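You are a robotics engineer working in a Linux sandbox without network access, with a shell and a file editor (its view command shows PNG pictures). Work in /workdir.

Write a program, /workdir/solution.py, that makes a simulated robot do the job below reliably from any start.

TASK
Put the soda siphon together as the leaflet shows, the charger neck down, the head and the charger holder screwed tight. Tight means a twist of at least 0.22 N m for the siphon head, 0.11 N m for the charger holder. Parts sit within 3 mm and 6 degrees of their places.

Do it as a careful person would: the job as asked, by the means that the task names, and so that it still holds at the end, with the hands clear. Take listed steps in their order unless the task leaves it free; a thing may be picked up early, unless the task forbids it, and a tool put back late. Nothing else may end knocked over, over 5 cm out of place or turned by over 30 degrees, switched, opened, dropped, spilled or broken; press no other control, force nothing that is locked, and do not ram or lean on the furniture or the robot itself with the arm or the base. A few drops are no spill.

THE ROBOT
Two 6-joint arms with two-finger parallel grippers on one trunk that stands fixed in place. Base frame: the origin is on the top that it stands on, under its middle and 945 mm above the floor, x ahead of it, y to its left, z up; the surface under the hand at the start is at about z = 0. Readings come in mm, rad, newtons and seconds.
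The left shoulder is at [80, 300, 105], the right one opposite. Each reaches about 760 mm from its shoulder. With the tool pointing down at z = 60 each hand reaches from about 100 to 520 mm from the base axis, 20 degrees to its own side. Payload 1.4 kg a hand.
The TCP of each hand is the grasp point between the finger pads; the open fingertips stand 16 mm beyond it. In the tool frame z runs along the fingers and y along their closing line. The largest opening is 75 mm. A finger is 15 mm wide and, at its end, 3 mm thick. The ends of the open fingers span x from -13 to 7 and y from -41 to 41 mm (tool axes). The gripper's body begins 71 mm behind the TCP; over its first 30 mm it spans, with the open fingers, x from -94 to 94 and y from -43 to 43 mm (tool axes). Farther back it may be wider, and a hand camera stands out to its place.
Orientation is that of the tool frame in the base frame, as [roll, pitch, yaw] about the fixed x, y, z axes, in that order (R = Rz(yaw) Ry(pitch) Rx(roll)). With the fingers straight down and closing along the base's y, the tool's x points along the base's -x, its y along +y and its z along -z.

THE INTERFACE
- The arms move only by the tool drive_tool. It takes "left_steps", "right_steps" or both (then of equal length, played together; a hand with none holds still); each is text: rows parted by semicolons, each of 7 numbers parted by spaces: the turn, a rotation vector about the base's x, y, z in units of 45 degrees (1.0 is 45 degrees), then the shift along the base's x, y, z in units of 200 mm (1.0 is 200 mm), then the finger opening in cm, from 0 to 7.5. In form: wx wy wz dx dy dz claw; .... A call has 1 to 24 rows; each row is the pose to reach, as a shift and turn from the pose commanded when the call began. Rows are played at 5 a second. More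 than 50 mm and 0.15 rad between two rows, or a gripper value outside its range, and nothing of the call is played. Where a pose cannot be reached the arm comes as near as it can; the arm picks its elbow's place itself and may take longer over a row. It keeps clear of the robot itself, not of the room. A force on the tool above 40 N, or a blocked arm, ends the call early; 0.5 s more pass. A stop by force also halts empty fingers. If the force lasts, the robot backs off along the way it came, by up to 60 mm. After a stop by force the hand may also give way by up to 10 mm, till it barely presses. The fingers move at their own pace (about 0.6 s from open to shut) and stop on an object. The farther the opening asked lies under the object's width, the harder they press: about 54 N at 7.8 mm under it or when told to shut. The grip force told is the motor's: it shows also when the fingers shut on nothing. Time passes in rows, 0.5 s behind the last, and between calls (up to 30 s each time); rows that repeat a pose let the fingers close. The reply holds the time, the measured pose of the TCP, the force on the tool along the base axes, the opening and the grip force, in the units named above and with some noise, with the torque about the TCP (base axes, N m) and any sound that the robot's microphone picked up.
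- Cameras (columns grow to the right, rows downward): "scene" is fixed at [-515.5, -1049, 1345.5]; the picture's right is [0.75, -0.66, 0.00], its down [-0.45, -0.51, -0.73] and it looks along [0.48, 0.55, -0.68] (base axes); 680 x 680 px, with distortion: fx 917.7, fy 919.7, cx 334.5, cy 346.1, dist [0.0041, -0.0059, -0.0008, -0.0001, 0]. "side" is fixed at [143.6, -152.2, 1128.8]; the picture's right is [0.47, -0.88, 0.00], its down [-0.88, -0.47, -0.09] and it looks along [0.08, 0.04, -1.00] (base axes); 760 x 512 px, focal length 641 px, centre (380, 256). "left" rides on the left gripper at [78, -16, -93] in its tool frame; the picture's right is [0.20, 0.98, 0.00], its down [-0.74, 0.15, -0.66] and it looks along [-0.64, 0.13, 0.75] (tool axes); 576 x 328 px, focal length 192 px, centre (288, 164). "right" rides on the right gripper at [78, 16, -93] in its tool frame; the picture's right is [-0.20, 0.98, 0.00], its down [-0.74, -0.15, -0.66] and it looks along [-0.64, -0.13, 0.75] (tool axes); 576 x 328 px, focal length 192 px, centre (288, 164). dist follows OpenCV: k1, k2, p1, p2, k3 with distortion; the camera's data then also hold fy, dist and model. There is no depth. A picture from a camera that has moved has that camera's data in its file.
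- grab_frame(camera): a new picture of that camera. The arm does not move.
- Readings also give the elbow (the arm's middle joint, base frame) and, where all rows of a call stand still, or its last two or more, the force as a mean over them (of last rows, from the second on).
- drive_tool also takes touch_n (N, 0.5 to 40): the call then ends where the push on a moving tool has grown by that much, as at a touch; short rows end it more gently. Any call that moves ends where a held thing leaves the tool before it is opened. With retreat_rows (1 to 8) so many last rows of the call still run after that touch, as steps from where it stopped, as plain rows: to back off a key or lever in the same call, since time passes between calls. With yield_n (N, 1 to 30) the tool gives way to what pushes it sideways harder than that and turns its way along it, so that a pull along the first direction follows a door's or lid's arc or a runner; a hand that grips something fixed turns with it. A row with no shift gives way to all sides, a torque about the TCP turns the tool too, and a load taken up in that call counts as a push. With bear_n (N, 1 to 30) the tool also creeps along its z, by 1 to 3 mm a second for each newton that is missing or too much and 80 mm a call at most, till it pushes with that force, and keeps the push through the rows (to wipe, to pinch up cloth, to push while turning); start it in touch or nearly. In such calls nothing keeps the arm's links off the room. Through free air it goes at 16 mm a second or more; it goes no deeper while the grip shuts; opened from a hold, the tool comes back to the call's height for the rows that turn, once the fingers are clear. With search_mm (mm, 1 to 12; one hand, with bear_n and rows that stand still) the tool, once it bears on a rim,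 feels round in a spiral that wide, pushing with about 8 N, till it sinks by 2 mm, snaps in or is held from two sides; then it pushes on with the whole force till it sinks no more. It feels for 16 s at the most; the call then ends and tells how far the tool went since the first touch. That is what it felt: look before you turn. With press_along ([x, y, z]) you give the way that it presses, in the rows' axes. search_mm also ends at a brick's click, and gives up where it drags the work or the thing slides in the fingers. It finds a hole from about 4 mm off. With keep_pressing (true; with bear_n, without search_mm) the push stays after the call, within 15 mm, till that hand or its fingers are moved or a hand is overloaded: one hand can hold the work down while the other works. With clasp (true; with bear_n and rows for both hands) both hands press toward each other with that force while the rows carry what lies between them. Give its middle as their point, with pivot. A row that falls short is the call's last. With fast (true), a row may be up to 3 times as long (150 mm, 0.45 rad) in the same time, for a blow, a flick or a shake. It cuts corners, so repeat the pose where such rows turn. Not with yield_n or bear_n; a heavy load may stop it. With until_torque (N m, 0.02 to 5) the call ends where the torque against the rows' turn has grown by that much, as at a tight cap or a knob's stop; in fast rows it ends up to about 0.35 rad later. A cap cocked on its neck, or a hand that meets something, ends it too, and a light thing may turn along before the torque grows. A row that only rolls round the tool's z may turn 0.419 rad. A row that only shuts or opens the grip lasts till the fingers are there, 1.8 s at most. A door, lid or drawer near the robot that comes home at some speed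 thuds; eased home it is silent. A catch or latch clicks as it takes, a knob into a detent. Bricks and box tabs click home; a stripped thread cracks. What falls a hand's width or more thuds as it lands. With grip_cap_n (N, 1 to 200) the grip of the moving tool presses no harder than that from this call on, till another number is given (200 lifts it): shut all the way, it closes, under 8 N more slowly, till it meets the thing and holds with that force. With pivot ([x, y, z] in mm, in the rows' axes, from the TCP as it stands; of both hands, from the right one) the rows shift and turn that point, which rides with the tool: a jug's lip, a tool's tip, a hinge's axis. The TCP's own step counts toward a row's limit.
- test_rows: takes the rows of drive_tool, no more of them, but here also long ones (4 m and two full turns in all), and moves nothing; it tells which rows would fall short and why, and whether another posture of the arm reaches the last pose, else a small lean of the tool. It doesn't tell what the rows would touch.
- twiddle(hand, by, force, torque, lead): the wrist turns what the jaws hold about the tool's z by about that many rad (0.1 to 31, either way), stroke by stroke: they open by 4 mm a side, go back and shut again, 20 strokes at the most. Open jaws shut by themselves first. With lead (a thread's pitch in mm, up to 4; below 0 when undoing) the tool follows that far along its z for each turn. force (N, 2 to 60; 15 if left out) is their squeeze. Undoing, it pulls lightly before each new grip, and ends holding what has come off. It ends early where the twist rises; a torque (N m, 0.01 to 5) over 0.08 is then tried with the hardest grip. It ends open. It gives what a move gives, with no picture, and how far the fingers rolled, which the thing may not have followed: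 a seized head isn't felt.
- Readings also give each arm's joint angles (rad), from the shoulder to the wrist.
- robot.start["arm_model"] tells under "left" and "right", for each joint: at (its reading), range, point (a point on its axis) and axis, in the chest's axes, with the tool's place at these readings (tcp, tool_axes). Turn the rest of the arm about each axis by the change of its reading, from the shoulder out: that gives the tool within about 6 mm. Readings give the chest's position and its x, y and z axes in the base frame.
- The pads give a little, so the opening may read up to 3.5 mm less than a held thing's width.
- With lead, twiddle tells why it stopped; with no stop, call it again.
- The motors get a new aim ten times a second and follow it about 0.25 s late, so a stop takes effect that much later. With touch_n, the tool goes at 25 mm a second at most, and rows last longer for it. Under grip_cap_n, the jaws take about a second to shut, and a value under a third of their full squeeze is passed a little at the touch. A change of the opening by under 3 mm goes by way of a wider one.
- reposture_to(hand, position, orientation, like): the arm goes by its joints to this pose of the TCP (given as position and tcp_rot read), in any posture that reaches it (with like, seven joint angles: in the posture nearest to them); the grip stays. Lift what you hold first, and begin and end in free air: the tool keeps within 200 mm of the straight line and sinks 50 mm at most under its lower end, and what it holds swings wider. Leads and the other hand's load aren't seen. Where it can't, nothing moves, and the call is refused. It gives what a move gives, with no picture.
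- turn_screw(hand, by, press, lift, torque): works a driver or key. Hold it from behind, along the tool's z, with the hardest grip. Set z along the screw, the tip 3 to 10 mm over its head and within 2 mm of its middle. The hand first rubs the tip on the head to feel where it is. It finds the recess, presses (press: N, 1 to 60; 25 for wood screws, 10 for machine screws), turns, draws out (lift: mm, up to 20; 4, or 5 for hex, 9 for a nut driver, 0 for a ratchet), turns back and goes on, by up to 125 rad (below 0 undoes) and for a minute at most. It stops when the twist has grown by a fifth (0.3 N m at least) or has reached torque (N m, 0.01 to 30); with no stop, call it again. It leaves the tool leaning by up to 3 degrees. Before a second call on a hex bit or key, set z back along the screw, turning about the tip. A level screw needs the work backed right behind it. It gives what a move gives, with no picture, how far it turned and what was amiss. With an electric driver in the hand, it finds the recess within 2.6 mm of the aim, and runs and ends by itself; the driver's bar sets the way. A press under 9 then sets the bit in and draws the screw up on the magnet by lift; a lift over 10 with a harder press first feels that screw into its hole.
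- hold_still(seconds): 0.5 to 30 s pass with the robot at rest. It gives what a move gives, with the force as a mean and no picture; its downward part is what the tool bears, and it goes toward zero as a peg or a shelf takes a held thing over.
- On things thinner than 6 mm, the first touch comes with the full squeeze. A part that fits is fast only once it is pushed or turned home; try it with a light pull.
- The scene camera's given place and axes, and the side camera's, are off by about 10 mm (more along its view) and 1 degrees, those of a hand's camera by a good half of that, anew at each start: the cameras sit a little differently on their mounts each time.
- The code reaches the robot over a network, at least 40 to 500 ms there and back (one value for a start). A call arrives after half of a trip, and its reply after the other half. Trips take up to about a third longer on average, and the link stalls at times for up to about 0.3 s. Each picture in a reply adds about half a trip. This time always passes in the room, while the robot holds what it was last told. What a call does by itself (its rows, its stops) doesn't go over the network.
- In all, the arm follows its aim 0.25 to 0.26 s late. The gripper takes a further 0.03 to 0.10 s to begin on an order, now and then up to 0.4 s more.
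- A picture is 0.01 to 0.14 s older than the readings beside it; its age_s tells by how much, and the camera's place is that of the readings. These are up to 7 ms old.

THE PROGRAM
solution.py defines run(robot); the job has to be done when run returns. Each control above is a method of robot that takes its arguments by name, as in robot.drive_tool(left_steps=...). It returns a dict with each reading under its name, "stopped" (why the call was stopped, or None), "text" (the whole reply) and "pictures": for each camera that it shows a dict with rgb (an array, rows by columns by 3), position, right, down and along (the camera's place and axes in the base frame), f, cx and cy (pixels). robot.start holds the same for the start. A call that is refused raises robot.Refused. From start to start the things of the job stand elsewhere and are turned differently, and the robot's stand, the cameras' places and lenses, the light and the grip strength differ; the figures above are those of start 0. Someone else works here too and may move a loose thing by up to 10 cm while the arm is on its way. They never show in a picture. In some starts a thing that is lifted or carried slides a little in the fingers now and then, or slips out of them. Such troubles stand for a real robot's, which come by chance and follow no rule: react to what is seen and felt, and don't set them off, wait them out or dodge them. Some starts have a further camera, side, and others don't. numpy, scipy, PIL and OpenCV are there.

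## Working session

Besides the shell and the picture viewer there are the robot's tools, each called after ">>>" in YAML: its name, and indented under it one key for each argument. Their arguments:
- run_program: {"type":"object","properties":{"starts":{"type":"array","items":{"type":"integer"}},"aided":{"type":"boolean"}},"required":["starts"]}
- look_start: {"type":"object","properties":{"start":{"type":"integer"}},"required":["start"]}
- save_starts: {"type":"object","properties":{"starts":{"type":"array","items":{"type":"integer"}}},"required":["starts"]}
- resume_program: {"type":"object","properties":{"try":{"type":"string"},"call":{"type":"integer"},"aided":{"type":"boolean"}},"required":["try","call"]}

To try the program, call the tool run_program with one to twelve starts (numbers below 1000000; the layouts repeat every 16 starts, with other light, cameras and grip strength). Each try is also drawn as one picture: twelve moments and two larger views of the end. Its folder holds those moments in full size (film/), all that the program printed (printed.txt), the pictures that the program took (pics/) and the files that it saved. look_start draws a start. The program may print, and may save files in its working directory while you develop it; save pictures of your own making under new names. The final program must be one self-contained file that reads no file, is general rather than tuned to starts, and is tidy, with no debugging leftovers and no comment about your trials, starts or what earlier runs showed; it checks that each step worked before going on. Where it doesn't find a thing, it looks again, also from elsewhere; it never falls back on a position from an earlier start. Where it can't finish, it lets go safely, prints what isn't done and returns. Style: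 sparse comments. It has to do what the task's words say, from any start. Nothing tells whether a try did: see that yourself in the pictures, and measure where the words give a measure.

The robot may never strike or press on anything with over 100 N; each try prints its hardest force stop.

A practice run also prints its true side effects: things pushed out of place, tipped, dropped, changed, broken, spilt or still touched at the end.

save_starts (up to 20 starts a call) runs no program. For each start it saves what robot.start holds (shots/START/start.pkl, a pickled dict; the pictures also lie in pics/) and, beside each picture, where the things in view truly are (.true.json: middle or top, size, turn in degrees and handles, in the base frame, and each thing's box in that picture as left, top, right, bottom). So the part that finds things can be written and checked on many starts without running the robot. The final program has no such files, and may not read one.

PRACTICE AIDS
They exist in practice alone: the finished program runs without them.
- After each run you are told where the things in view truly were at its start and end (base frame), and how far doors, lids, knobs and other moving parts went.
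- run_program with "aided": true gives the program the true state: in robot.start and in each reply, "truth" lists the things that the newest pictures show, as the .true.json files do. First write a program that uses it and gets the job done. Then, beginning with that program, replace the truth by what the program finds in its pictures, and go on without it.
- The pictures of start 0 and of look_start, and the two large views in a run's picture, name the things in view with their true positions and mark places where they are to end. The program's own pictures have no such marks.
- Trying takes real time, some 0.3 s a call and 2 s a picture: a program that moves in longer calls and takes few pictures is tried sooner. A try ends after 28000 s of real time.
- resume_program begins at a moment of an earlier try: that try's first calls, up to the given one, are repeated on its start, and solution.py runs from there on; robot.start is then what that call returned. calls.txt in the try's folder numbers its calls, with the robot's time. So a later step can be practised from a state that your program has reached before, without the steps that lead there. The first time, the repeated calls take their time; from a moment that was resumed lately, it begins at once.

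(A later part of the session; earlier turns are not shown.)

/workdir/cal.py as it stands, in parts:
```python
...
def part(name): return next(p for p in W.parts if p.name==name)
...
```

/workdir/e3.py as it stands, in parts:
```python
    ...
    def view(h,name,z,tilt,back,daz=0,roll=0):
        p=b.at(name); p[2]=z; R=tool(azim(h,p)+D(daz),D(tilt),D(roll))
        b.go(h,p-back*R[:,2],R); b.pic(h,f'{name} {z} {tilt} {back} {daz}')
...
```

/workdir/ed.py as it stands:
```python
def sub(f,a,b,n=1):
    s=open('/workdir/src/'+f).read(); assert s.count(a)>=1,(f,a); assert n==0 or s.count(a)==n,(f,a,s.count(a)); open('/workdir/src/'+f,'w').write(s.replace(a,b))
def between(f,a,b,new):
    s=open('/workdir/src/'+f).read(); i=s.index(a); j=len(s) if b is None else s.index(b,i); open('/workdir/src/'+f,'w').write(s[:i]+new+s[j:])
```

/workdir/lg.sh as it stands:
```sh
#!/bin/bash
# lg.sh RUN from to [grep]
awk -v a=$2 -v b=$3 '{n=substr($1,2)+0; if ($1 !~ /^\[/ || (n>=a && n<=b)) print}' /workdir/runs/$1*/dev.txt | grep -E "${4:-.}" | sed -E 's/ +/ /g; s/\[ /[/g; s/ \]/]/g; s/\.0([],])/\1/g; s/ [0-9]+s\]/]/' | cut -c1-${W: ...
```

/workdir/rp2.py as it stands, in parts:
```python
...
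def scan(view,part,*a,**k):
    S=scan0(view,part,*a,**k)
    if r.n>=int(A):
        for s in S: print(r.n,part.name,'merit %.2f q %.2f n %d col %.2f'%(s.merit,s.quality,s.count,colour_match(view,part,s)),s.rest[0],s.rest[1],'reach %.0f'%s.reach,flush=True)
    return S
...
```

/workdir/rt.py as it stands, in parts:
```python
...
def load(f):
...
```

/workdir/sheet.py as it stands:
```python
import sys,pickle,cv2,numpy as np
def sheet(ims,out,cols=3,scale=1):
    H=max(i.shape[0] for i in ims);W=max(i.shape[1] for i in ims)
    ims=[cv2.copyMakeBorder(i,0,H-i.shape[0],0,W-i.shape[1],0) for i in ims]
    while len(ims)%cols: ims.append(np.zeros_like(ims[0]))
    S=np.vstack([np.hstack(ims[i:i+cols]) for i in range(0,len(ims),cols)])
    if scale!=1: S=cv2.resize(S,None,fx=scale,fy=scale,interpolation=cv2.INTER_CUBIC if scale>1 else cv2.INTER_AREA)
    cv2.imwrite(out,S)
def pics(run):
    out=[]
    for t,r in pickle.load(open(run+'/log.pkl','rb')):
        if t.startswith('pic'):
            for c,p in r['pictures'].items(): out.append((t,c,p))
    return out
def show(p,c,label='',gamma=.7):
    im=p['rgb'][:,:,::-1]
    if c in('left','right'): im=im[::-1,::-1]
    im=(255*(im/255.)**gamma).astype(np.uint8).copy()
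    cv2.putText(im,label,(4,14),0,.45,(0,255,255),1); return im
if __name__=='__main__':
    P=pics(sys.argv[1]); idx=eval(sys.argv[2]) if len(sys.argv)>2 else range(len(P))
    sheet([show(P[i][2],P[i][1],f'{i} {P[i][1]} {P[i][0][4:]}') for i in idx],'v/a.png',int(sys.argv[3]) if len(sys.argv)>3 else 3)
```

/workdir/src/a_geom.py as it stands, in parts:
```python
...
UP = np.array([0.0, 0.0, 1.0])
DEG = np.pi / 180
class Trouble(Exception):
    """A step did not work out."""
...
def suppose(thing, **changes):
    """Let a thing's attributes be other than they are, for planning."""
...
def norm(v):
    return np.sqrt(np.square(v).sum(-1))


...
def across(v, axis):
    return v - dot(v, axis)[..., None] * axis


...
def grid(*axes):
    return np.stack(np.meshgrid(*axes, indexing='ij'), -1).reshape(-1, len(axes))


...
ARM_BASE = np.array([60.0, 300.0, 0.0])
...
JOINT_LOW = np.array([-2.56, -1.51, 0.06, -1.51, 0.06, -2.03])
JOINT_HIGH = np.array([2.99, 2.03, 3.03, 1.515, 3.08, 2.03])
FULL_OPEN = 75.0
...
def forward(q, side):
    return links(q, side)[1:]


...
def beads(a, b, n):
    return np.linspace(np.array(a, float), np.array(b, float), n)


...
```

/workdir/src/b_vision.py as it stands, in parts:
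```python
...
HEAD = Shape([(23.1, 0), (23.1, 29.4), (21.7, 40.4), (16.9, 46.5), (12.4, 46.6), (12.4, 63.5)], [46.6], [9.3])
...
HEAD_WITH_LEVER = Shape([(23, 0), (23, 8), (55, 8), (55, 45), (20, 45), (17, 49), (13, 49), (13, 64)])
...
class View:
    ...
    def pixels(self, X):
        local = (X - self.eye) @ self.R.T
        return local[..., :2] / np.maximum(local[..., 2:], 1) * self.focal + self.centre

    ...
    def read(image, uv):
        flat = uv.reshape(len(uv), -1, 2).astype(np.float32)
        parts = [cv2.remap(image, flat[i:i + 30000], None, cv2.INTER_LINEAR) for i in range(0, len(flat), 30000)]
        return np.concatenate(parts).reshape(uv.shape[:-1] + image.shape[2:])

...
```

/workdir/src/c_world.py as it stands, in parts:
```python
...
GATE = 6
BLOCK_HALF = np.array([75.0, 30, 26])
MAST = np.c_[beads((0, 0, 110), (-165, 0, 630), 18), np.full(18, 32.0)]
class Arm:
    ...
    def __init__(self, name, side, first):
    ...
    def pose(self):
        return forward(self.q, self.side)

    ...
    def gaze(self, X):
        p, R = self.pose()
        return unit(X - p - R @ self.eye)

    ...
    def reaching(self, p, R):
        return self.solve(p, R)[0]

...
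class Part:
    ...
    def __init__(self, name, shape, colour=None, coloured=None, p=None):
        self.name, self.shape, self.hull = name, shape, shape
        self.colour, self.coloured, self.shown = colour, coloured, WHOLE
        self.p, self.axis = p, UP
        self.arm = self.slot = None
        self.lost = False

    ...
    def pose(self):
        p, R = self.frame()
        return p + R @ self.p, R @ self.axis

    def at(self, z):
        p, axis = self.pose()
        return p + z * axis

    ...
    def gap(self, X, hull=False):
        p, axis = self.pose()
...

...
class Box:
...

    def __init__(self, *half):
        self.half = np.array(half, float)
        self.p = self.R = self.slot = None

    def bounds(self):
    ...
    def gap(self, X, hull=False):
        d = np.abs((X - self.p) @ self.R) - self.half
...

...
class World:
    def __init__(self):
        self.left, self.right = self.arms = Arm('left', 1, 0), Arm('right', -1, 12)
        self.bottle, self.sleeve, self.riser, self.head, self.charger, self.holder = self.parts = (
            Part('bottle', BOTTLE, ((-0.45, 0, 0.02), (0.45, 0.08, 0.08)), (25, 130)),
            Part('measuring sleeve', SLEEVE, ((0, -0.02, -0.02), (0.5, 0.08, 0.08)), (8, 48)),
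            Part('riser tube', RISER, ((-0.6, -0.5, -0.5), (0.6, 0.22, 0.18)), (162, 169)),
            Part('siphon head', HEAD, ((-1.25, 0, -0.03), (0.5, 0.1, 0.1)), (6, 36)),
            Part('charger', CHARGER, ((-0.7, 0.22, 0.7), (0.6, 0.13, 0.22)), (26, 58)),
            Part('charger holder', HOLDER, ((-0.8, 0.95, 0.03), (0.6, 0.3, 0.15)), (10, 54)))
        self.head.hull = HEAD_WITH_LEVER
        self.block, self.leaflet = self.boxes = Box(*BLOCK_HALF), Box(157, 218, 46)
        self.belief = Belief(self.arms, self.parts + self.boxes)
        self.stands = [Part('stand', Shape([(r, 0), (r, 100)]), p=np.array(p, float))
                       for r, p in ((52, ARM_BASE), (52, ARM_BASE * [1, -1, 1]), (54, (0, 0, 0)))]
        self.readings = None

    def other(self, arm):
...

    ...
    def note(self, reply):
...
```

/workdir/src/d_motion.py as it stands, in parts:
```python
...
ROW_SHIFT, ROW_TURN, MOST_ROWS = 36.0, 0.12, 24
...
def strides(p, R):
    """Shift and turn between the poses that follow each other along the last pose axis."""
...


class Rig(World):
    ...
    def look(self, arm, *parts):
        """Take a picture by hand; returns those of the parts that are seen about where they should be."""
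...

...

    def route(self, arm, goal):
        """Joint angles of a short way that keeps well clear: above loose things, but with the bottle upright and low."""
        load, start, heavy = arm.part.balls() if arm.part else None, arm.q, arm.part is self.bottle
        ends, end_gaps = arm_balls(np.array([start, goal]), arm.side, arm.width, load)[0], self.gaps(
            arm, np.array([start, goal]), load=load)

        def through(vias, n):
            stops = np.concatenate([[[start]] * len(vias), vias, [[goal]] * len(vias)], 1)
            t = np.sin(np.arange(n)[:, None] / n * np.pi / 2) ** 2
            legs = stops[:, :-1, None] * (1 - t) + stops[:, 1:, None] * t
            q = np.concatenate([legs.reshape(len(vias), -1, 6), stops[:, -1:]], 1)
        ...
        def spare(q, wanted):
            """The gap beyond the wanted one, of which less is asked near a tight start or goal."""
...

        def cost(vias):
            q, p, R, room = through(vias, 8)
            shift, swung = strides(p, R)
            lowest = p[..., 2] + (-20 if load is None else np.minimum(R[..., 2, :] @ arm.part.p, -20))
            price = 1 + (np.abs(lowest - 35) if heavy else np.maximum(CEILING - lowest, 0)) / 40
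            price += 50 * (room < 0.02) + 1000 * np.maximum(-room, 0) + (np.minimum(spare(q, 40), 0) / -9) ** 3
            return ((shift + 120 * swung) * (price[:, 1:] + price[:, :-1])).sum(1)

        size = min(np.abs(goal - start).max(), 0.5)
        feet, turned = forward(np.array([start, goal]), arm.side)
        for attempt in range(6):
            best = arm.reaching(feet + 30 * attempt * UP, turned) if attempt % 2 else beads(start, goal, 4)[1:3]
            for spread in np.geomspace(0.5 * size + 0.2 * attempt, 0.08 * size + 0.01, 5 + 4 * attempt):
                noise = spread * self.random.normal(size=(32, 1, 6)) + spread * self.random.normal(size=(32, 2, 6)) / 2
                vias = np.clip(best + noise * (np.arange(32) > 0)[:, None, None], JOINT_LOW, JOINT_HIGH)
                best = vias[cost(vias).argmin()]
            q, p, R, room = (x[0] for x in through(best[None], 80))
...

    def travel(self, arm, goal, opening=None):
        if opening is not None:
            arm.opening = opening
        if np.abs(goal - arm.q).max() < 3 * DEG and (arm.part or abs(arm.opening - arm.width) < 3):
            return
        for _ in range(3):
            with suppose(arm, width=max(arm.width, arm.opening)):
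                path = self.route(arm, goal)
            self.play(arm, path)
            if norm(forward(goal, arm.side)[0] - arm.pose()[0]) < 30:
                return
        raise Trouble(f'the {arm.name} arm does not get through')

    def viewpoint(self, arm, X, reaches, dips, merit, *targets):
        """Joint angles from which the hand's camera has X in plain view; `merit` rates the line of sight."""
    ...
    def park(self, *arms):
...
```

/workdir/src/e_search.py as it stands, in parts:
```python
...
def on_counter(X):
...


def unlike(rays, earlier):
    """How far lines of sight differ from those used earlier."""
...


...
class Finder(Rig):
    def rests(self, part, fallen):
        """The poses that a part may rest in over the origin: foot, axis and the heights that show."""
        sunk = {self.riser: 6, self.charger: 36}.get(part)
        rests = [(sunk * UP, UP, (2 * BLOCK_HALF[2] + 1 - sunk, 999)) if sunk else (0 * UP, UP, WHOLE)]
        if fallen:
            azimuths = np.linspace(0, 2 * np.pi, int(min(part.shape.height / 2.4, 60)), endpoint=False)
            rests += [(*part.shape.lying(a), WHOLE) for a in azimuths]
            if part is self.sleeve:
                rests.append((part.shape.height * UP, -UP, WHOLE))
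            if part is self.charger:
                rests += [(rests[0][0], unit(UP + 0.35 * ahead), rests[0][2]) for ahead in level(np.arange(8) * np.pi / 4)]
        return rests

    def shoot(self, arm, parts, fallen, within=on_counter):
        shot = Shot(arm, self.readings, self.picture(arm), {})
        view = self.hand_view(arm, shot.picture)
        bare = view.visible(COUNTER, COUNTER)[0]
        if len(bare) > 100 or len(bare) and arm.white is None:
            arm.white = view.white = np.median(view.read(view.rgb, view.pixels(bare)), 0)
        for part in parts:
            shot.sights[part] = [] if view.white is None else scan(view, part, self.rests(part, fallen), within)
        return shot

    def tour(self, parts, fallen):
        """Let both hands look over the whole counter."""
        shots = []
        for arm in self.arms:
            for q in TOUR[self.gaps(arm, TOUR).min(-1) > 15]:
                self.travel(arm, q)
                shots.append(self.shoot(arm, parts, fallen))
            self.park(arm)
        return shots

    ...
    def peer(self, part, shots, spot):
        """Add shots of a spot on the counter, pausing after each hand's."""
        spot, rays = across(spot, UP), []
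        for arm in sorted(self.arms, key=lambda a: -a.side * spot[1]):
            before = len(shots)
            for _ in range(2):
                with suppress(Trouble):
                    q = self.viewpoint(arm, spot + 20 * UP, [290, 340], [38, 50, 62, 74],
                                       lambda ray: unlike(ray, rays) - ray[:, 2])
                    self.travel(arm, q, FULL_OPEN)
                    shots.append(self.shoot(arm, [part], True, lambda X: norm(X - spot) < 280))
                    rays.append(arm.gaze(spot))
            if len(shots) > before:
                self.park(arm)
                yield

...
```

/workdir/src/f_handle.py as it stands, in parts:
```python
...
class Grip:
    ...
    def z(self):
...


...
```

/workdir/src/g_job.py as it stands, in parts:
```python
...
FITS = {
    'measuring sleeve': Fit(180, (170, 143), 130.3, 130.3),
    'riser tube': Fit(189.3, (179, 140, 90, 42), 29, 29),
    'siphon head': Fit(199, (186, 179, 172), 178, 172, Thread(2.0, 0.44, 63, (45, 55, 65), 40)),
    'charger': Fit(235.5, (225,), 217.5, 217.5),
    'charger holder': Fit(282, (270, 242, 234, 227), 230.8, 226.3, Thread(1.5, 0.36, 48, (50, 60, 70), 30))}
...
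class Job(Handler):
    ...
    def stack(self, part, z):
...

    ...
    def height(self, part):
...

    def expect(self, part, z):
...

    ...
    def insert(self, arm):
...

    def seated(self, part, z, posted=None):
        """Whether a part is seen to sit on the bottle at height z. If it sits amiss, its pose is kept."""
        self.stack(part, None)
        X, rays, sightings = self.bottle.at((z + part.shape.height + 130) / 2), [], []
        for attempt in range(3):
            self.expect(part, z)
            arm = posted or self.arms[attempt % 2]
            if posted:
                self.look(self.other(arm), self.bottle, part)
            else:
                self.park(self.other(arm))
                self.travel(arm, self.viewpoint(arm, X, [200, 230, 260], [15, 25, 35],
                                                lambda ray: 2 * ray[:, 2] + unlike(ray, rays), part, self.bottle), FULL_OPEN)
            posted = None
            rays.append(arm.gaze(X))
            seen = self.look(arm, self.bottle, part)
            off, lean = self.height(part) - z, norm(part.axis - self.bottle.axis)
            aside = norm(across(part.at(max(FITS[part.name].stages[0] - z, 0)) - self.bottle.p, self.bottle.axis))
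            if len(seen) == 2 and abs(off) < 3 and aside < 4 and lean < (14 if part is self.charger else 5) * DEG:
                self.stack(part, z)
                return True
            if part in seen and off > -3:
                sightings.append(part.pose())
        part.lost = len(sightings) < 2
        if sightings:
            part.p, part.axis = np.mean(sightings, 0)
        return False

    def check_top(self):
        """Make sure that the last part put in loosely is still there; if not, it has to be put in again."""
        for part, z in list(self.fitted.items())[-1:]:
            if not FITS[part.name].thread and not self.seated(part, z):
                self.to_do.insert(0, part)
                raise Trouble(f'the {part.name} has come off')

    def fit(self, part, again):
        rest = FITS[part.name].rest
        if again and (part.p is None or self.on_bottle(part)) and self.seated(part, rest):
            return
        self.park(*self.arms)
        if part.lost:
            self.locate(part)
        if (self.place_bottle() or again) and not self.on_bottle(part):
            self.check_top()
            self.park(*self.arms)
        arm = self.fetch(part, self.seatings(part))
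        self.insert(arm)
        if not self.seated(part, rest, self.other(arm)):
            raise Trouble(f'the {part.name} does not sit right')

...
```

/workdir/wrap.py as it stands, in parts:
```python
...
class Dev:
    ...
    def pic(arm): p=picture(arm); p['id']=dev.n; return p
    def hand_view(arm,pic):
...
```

```bash
cd /workdir; cat ed.py; cp -r src src_016; python3 - <<'E'
exec(open('ed.py').read())
# --- seated: votes
between('g_job.py','    def seated(self','    def check_top','''    def seated(self, part, z, posted=None, votes=1):
        """Whether views agree that a part sits on the bottle at height z. If it sits amiss, its pose is kept."""
        self.stack(part, None)
        X, rays, sightings = self.bottle.at((z + part.shape.height + 130) / 2), [], []
        while abs(votes) < 2 and len(rays) < 6:
            self.expect(part, z)
            arm = posted or self.arms[len(rays) % 2]
            if posted:
                self.look(self.other(arm), self.bottle, part)
            else:
                self.park(self.other(arm))
                self.travel(arm, self.viewpoint(arm, X, [200, 230, 260], [15, 25, 35],
                                                lambda ray: 2 * ray[:, 2] + unlike(ray, rays), part, self.bottle), FULL_OPEN)
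            posted = None
            rays.append(arm.gaze(X))
            seen = self.look(arm, self.bottle, part)
            off, lean = self.height(part) - z, norm(part.axis - self.bottle.axis)
            aside = norm(across(part.at(max(FITS[part.name].stages[0] - z, 0)) - self.bottle.p, self.bottle.axis))
            good = len(seen) == 2 and abs(off) < 3 and aside < 5.5 and lean < (20 if part is self.charger else 5) * DEG
            votes += 1 if good else -1
            if part in seen and off > -3:
                sightings.append(part.pose())
        if votes > 0:
            self.stack(part, z)
        else:
            part.lost = len(sightings) < max(2, len(rays) - 1)
            part.p, part.axis = np.mean(sightings or [part.pose()], 0)
        return votes > 0

''')
sub('g_job.py','and self.seated(part, rest):\n            return','and self.seated(part, rest, votes=0):\n            return')
E
sed -n '/def seated/,/def fit/p' src/g_job.py
```

```text
def sub(f,a,b,n=1):
    s=open('/workdir/src/'+f).read(); assert s.count(a)>=1,(f,a); assert n==0 or s.count(a)==n,(f,a,s.count(a)); open('/workdir/src/'+f,'w').write(s.replace(a,b))
def between(f,a,b,new):
    s=open('/workdir/src/'+f).read(); i=s.index(a); j=len(s) if b is None else s.index(b,i); open('/workdir/src/'+f,'w').write(s[:i]+new+s[j:])
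    def seated(self, part, z, posted=None, votes=1):
        """Whether views agree that a part sits on the bottle at height z. If it sits amiss, its pose is kept."""
        self.stack(part, None)
        X, rays, sightings = self.bottle.at((z + part.shape.height + 130) / 2), [], []
        while abs(votes) < 2 and len(rays) < 6:
            self.expect(part, z)
            arm = posted or self.arms[len(rays) % 2]
            if posted:
                self.look(self.other(arm), self.bottle, part)
            else:
                self.park(self.other(arm))
                self.travel(arm, self.viewpoint(arm, X, [200, 230, 260], [15, 25, 35],
                                                lambda ray: 2 * ray[:, 2] + unlike(ray, rays), part, self.bottle), FULL_OPEN)
            posted = None
            rays.append(arm.gaze(X))
            seen = self.look(arm, self.bottle, part)
            off, lean = self.height(part) - z, norm(part.axis - self.bottle.axis)
            aside = norm(across(part.at(max(FITS[part.name].stages[0] - z, 0)) - self.bottle.p, self.bottle.axis))
            good = len(seen) == 2 and abs(off) < 3 and aside < 5.5 and lean < (20 if part is self.charger else 5) * DEG
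            votes += 1 if good else -1
            if part in seen and off > -3:
                sightings.append(part.pose())
        if votes > 0:
            self.stack(part, z)
        else:
            part.lost = len(sightings) < max(2, len(rays) - 1)
            part.p, part.axis = np.mean(sightings or [part.pose()], 0)
        return votes > 0

    def check_top(self):
        """Make sure that the last part put in loosely is still there; if not, it has to be put in again."""
        for part, z in list(self.fitted.items())[-1:]:
            if not FITS[part.name].thread and not self.seated(part, z):
                self.to_do.insert(0, part)
                raise Trouble(f'the {part.name} has come off')

    def fit(self, part, again):
```

```bash
cd /workdir; ./lg.sh 016_start207 84 170 "see . sleeve|seated|TROUBLE|FOUND|>> (pick|locate)|find"
```

```text
[84] << find ()
[84] FOUND riser tube [128.5 89.3 9.9] [-1. 0. 0.1] true [131, 85, 9] 86 scatter 94 bottle 120
[84] >> seated sleeve 130.30 t=195
[86] see l sleeve True q0.65 n62 sh [0.1 4.7 -4.1] rot [6.3 -0.1 -0.] est [223.6 17.3 155.4] [-0.2 -4.8] true [240, -200, 13] 84
[89] see r sleeve True q0.49 n65 sh [3.4 -5.9 4.3] rot [0.4 3.4 -0.] est [224.2 13. 163.4] [2.8 -0.3] true [240, -200, 13] 84
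[92] see l sleeve True q0.65 n54 sh [1. 2.7 -6.7] rot [0.8 6.8 -0.] est [220.2 16.1 153.4] [5.2 -0.6] true [240, -200, 13] 84
[92] << seated False
[92] TROUBLE mount the measuring sleeve has come off
[93] >> seated sleeve 130.30 t=221
[95] see l sleeve True q0.79 n54 sh [-0.7 3.7 -3.5] rot [8. -0.2 -0.] est [222.5 17.1 156.] [-0.3 -6.1] true [240, -200, 13] 84
[98] see r sleeve True q0.51 n65 sh [-1.4 -0.4 6.2] rot [1.1 3.4 -0.] est [219.9 14.1 165.8] [3.2 -0.9] true [240, -200, 13] 84
[101] see l sleeve True q0.47 n59 sh [5.1 3.6 -0.5] rot [-0.4 -0.9 0.] est [224.7 16.4 160.] [-0.8 0.2] true [240, -200, 13] 84
[101] << seated False
[102] >> pick right sleeve 56/35 az59 t=245
[104] see r sleeve True q0.50 n72 sh [-0.9 -4.6 -8.5] rot [-3.8 0.7 0.1] est [221.7 12.9 162.5] [1.1 0.8] true [240, -200, 13] 84
[106] see r sleeve True q0.56 n73 sh [1.3 0.5 -4.7] rot [-0.7 -0.5 0.] est [222.2 13. 162.2] [0.7 0.9] true [240, -200, 13] 84
[109] see r sleeve True q0.54 n116 sh [-3.7 -2.6 -1.5] rot [0.1 -0.9 0.] est [220.5 12.8 162.1] [0.5 0.8] true [240, -200, 13] 84
[114] see r sleeve True q0.52 n110 sh [1.9 -0.4 -1.] rot [0.6 -1.7 0.] est [221. 12.5 162.] [0.1 0.8] true [240, -200, 13] 84
[116] TROUBLE pick the right hand has not got the measuring sleeve
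[120] >> seated sleeve 130.30 t=269
[122] see l sleeve True q0.87 n41 sh [1.4 0.7 -2.8] rot [8. -0.3 -0.] est [223.4 15.7 157.1] [-0.4 -6.1] true [240, -200, 13] 84
[125] see r sleeve True q0.56 n62 sh [0.4 1.6 3.7] rot [1.3 2.4 -0.] est [221.2 13. 163.8] [2.2 -0.9] true [240, -200, 13] 84
[128] see l sleeve True q0.55 n60 sh [-2.6 2.4 -6.9] rot [1.5 6.5 -0.] est [219.6 13.7 152.8] [5. -1.] true [240, -200, 13] 84
[128] << seated False
[129] >> pick left sleeve 56/50 az-61 t=292
[131] see l sleeve True q0.44 n96 sh [-6.1 8.3 -3.] rot [2.8 2.9 0.1] est [219.6 17.9 160.4] [2.2 -4.4] true [240, -200, 13] 84
[133] see l sleeve True q0.45 n94 sh [4.4 2.7 -0.4] rot [3.1 -1.9 -0.3] est [221.8 19.3 160.4] [1.2 -5.5] true [240, -200, 13] 84
[136] see l sleeve False q0.59 n95 sh [-5.3 -2.2 -6.3] rot [0.7 3.6 0.3] est [221.8 19.3 160.4] [1.2 -5.5] true [240, -200, 13] 84
[136] see l sleeve True q0.59 n95 sh [-5.4 -2.1 -6.2] rot [0.4 3.9 0.4] est [216.3 16.6 159.8] [3.6 -5.] true [240, -200, 13] 84
[140] see l sleeve True q0.60 n101 sh [-0. 2.6 -0.4] rot [-0.7 0.9 0.1] est [216.4 18. 159.8] [4. -4.8] true [240, -200, 13] 84
[142] TROUBLE pick the left hand has not got the measuring sleeve
[146] >> seated sleeve 130.30 t=316
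[148] see l sleeve True q0.76 n61 sh [0.3 4.5 -3.3] rot [7.7 -0.1 -0.] est [223.4 15.8 156.2] [-0.3 -5.8] true [240, -200, 13] 84
[151] see r sleeve True q0.52 n50 sh [-5.6 -1.3 3.6] rot [2. -0.1 -0.] est [218.3 13.2 163.3] [0.3 -1.5] true [240, -200, 13] 84
[154] see l sleeve True q0.45 n73 sh [-6.4 3.8 -4.] rot [-1.5 0.2 -0.] est [222. 12.4 155.2] [0.2 1.4] true [240, -200, 13] 84
[154] << seated False
[155] >> locate sleeve t=339
[160] << find (sleeve)
[165] << find (sleeve)
[170] see r sleeve True q0.79 n31 sh [-0.8 -2.2 -1.3] rot [0.7 -0.2 -2.5] est [239.6 -202.5 13.7] [-2. -57.]
[170] see r sleeve True q0.79 n66 sh [1.1 1.4 2.5] rot [-0.7 -0. -0.4] est [239.8 -201.3 13.8] [-2.2 -57.]
[170] << find ()
[170] FOUND measuring sleeve [239.8 -201.3 13.8] [-0. -1. 0.1] true [240, -200, 13] 84 scatter 229 bottle 213
[170] TROUBLE mount neither hand can take the measuring sleeve to its place
[170] TROUBLE mount neither hand can take the measuring sleeve to its place
[170] TROUBLE mount neither hand can take the measuring sleeve to its place
[170] TROUBLE mount neither hand can take the measuring sleeve to its place
[170] TROUBLE mount neither hand can take the measuring sleeve to its place
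[170] TROUBLE mount neither hand can take the measuring sleeve to its place
```

```bash
cd /workdir; python3 - <<'E'
exec(open('ed.py').read())
# --- route split, with the lever left out on later attempts
sub('d_motion.py','''    def route(self, arm, goal):
        """Joint angles of a short way that keeps well clear: above loose things, but with the bottle upright and low."""
''','''    def way(self, arm, goal, attempt):
        """Joint angles of a short way that keeps well clear: above loose things, but with the bottle upright and low."""
''')
between('d_motion.py','        size = min(np.abs(goal - start).max(), 0.5)','    def travel(','''        size, (feet, turned) = min(np.abs(goal - start).max(), 0.5), forward(np.array([start, goal]), arm.side)
        best = arm.reaching(feet + 30 * attempt * UP, turned) if attempt % 2 else beads(start, goal, 4)[1:3]
        for spread in np.geomspace(0.5 * size + 0.2 * attempt, 0.08 * size + 0.01, 5 + 4 * attempt):
            noise = spread * self.random.normal(size=(32, 1, 6)) + spread * self.random.normal(size=(32, 2, 6)) / 2
            vias = np.clip(best + noise * (np.arange(32) > 0)[:, None, None], JOINT_LOW, JOINT_HIGH)
            best = vias[cost(vias).argmin()]
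        q, p, R, room = (x[0] for x in through(best[None], 80))
        if spare(q, 14 - 1.5 * attempt).min() < 0 or room.min() < min(0, room[0], room[-1]) - 0.03:
            return None
        shift, swung = strides(p, R)
        along = np.r_[0, np.cumsum(np.maximum(shift / ROW_SHIFT, swung / ROW_TURN) * (2 if heavy else 1))]
        marks = np.linspace(0, along[-1], int(along[-1]) + 2)[1:]
        return np.stack([np.interp(marks, along, angle) for angle in q.T], 1)

    def route(self, arm, goal):
        """Each attempt asks for less room; the later ones pass where the head's lever only might be."""
        for attempt in range(6):
            with suppose(self.head, hull=HEAD if attempt > 2 else HEAD_WITH_LEVER):
                if (path := self.way(arm, goal, attempt)) is not None:
                    return path
        raise Trouble(f'no clear way for the {arm.name} arm')

''')
# --- search: plates, upside-down head
sub('e_search.py','''            if part is self.sleeve:
                rests.append''','''            if part in (self.sleeve, self.head):
                rests.append''')
E
python3 - <<'E'
# extent of the mounting plates from tour pictures
import pickle,glob,cv2,sys,numpy as np
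sys.path.insert(0,'/workdir')
import os; os.chdir('/workdir')
exec(''.join(open(f).read() for f in sorted(glob.glob('/workdir/src/[a-z]_*.py'))))
from sheet import sheet
ims=[]
for run in ('016_start206','016_start193'):
    f=open(f'runs/{run}/calls.pkl','rb'); C=[pickle.load(f) for _ in range(34)]
    class R: start=C[0][2]
    w=Job(R)
    for a in w.arms: w.hand_view(a,R.start['pictures'][a.name])
    k=0
    for name,kw,rep in C[1:]:
        if name!='grab_frame': w.note(rep); continue
        k+=1
        if k in (3,5,9,11):
            arm=getattr(w,kw['camera']); pic=rep['pictures'][arm.name]; v=w.hand_view(arm,pic)
            X=grid(np.arange(250,-150,-1.),np.arange(500,-500,-1.),[0]); uv=v.pixels(X).reshape(400,1000,2).astype(np.float32)
            im=cv2.remap((255*(pic['rgb'][:,:,::-1]/255.)**.7).astype(np.uint8),uv,None,cv2.INTER_LINEAR)
            for s in (1,-1): cv2.rectangle(im,(500-s*200,250-95),(500-s*400,250-25),(0,255,0),1)
            cv2.circle(im,(500,250),54,(0,255,0),1); ims.append(im)
sheet(ims,'v/a.png',2,.9)
E
```

```text
(no output)
```

View /workdir/v/a.png

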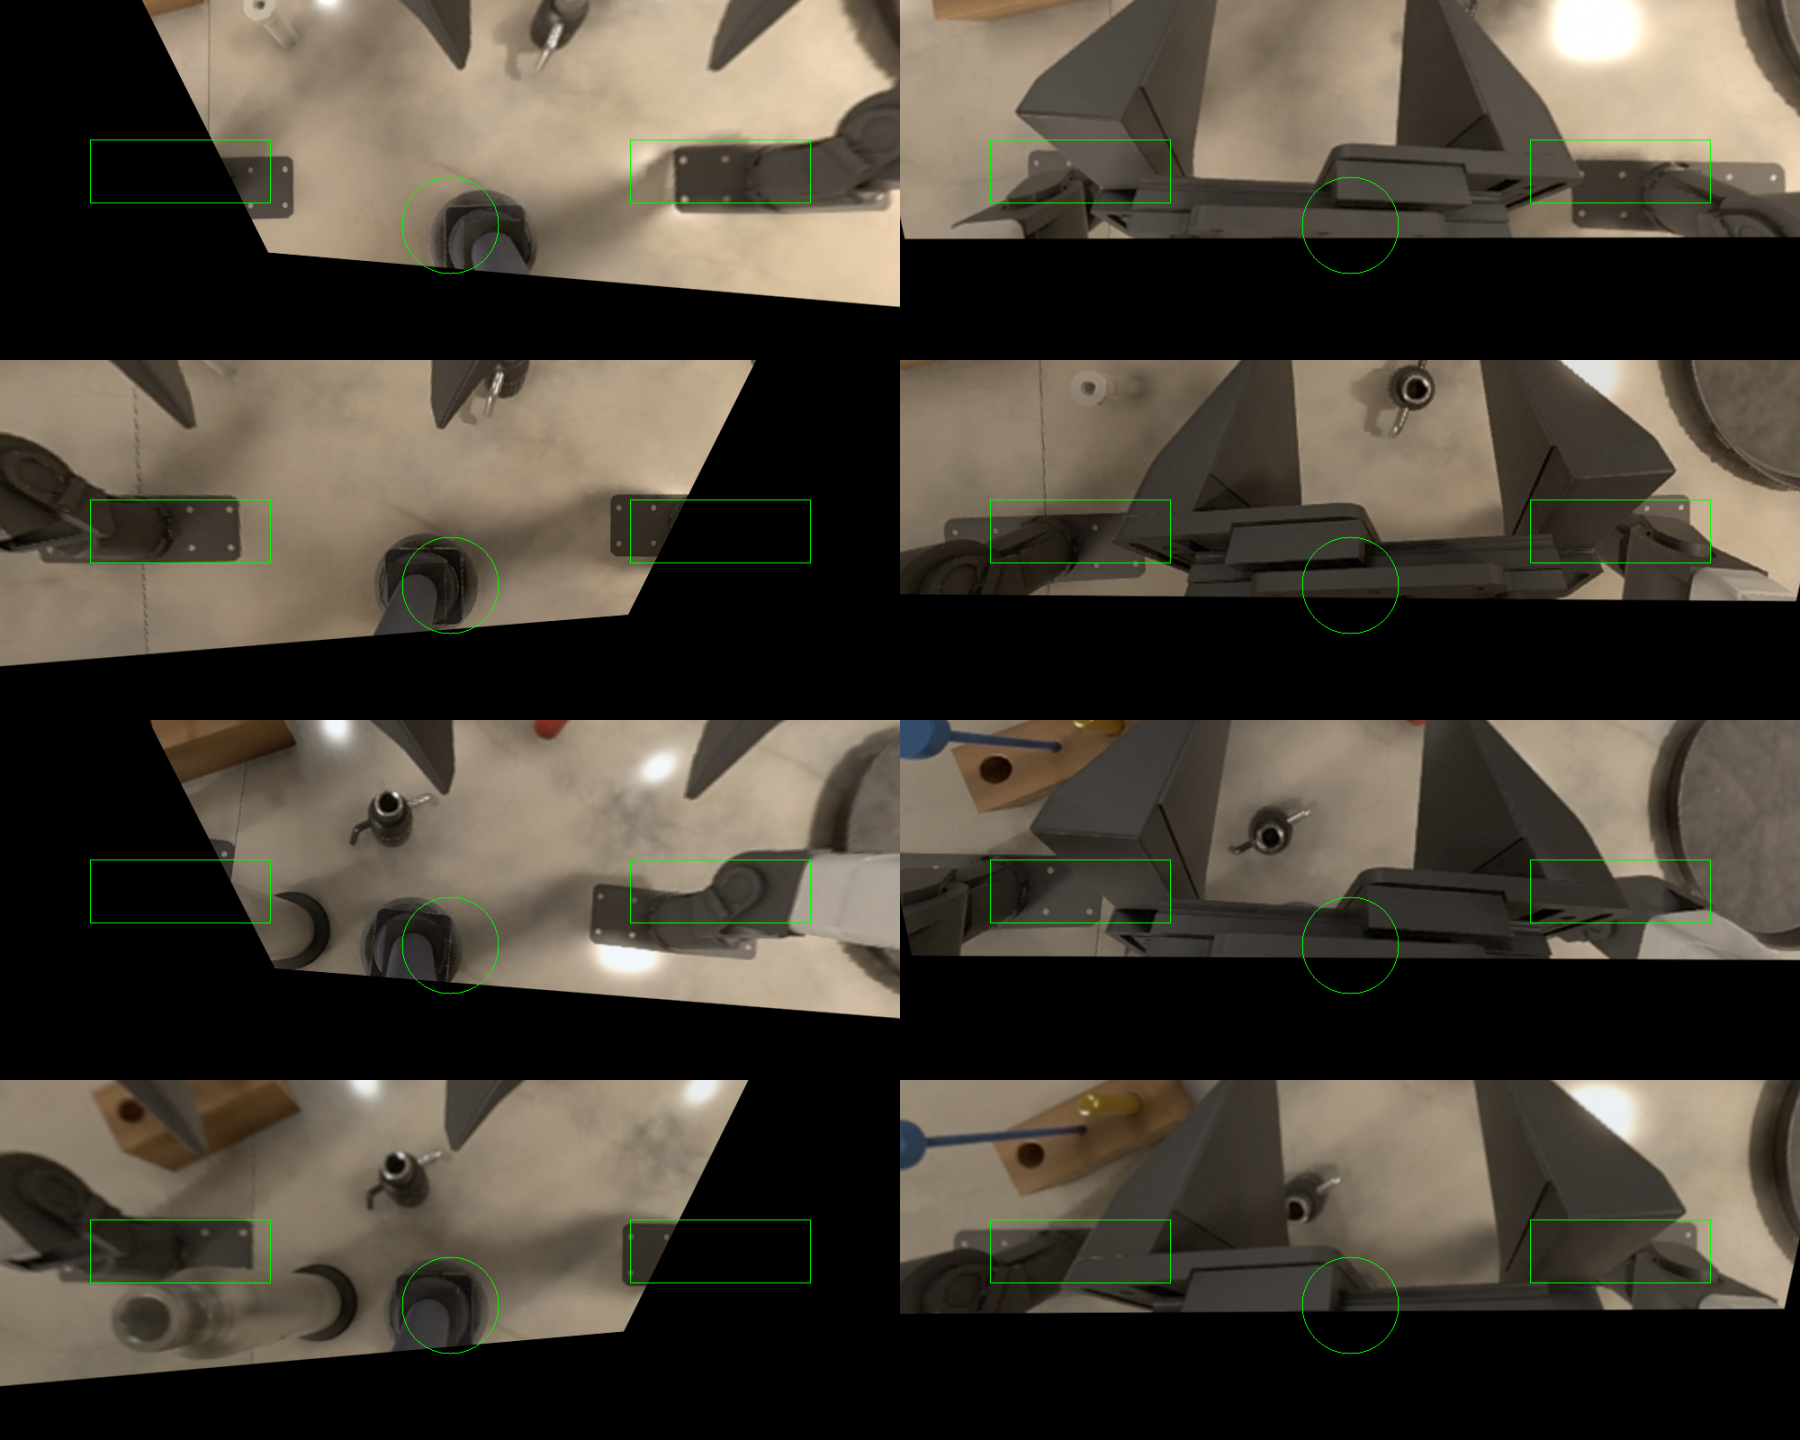

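```bash
cd /workdir; python3 - <<'E'
exec(open('ed.py').read())
sub('c_world.py','''    def __init__(self, *half):
        self.half = np.array(half, float)
        self.p = self.R = self.slot = None
''','''    def __init__(self, half, p=None):
        self.half, self.p, self.R, self.slot = np.array(half, float), p, np.eye(3), None
''')
sub('c_world.py','Box(*BLOCK_HALF), Box(157, 218, 46)','Box(BLOCK_HALF), Box((157, 218, 46))')
sub('c_world.py','''(54, (0, 0, 0)))]
''','''(54, (0, 0, 0)))]
        self.stands += [Box(PLATE_HALF, ARM_BASE * [1, side, 1] + PLATE_HALF * UP) for side in (1, -1)]
''')
sub('c_world.py','BLOCK_HALF = np.array([75.0, 30, 26])','BLOCK_HALF, PLATE_HALF = np.array([75.0, 30, 26]), np.array([36.0, 100, 10])')
sub('e_search.py','''        for part in parts:
            shot.sights[part] = [] if view.white is None else scan(view, part, self.rests(part, fallen), within)
''','''        for part in parts:
            sights = [] if view.white is None else scan(view, part, self.rests(part, fallen), within)
            shot.sights[part] = [s for s in sights if not fallen or min(stand.gap(s.pivot) for stand in self.stands) > 4]
''')
sub('e_search.py','lambda X: norm(X - spot) < 280))','lambda X: on_counter(X) & (norm(X - spot) < 280)))')
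sub('e_search.py','''    def tour(self, parts, fallen):
        """Let both hands look over the whole counter."""''','''    def tour(self, parts, fallen, within=on_counter):
        """Let both hands look over the whole counter."""''')
sub('e_search.py','shots.append(self.shoot(arm, parts, fallen))','shots.append(self.shoot(arm, parts, fallen, within))')
sub('e_search.py','def shoot(self, arm, parts, fallen, within=on_counter):','def shoot(self, arm, parts, fallen, within):')
E
sed -n '/def search/,$p' src/e_search.py
```

```text
    def search(self, part, shots):
        """Add shots, pausing now and then: of a part's last place, the whole counter and its fringes."""
        followed = []

        def follow_up():
            clues = [s for shot in shots for s in shot.sights[part]
                     if s.merit > 0.4 and all(norm(s.pivot - spot) > 50 for spot in followed)]
            if clues:
                followed.append(max(clues, key=lambda s: s.merit).pivot)
                yield from self.peer(part, shots, followed[-1])

        if part.p is not None and part is not self.bottle:
            yield from self.peer(part, shots, part.at(part.shape.height / 2))
            yield from follow_up()
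        shots += self.tour([part], True)
        yield
        yield from follow_up()
        for spot in FRINGES if part is not self.bottle else ():
            yield from self.peer(part, shots, spot)
            yield from follow_up()

    def locate(self, part):
        shots = []
        if all(self.find(shots, [part]) for _ in self.search(part, shots)):
            raise Trouble(f'the {part.name} is nowhere to be seen')
        if part.shown != WHOLE and (self.block.p is None or self.block.gap(part.at(8)) > -8):
            self.find_block(shots, part)
```

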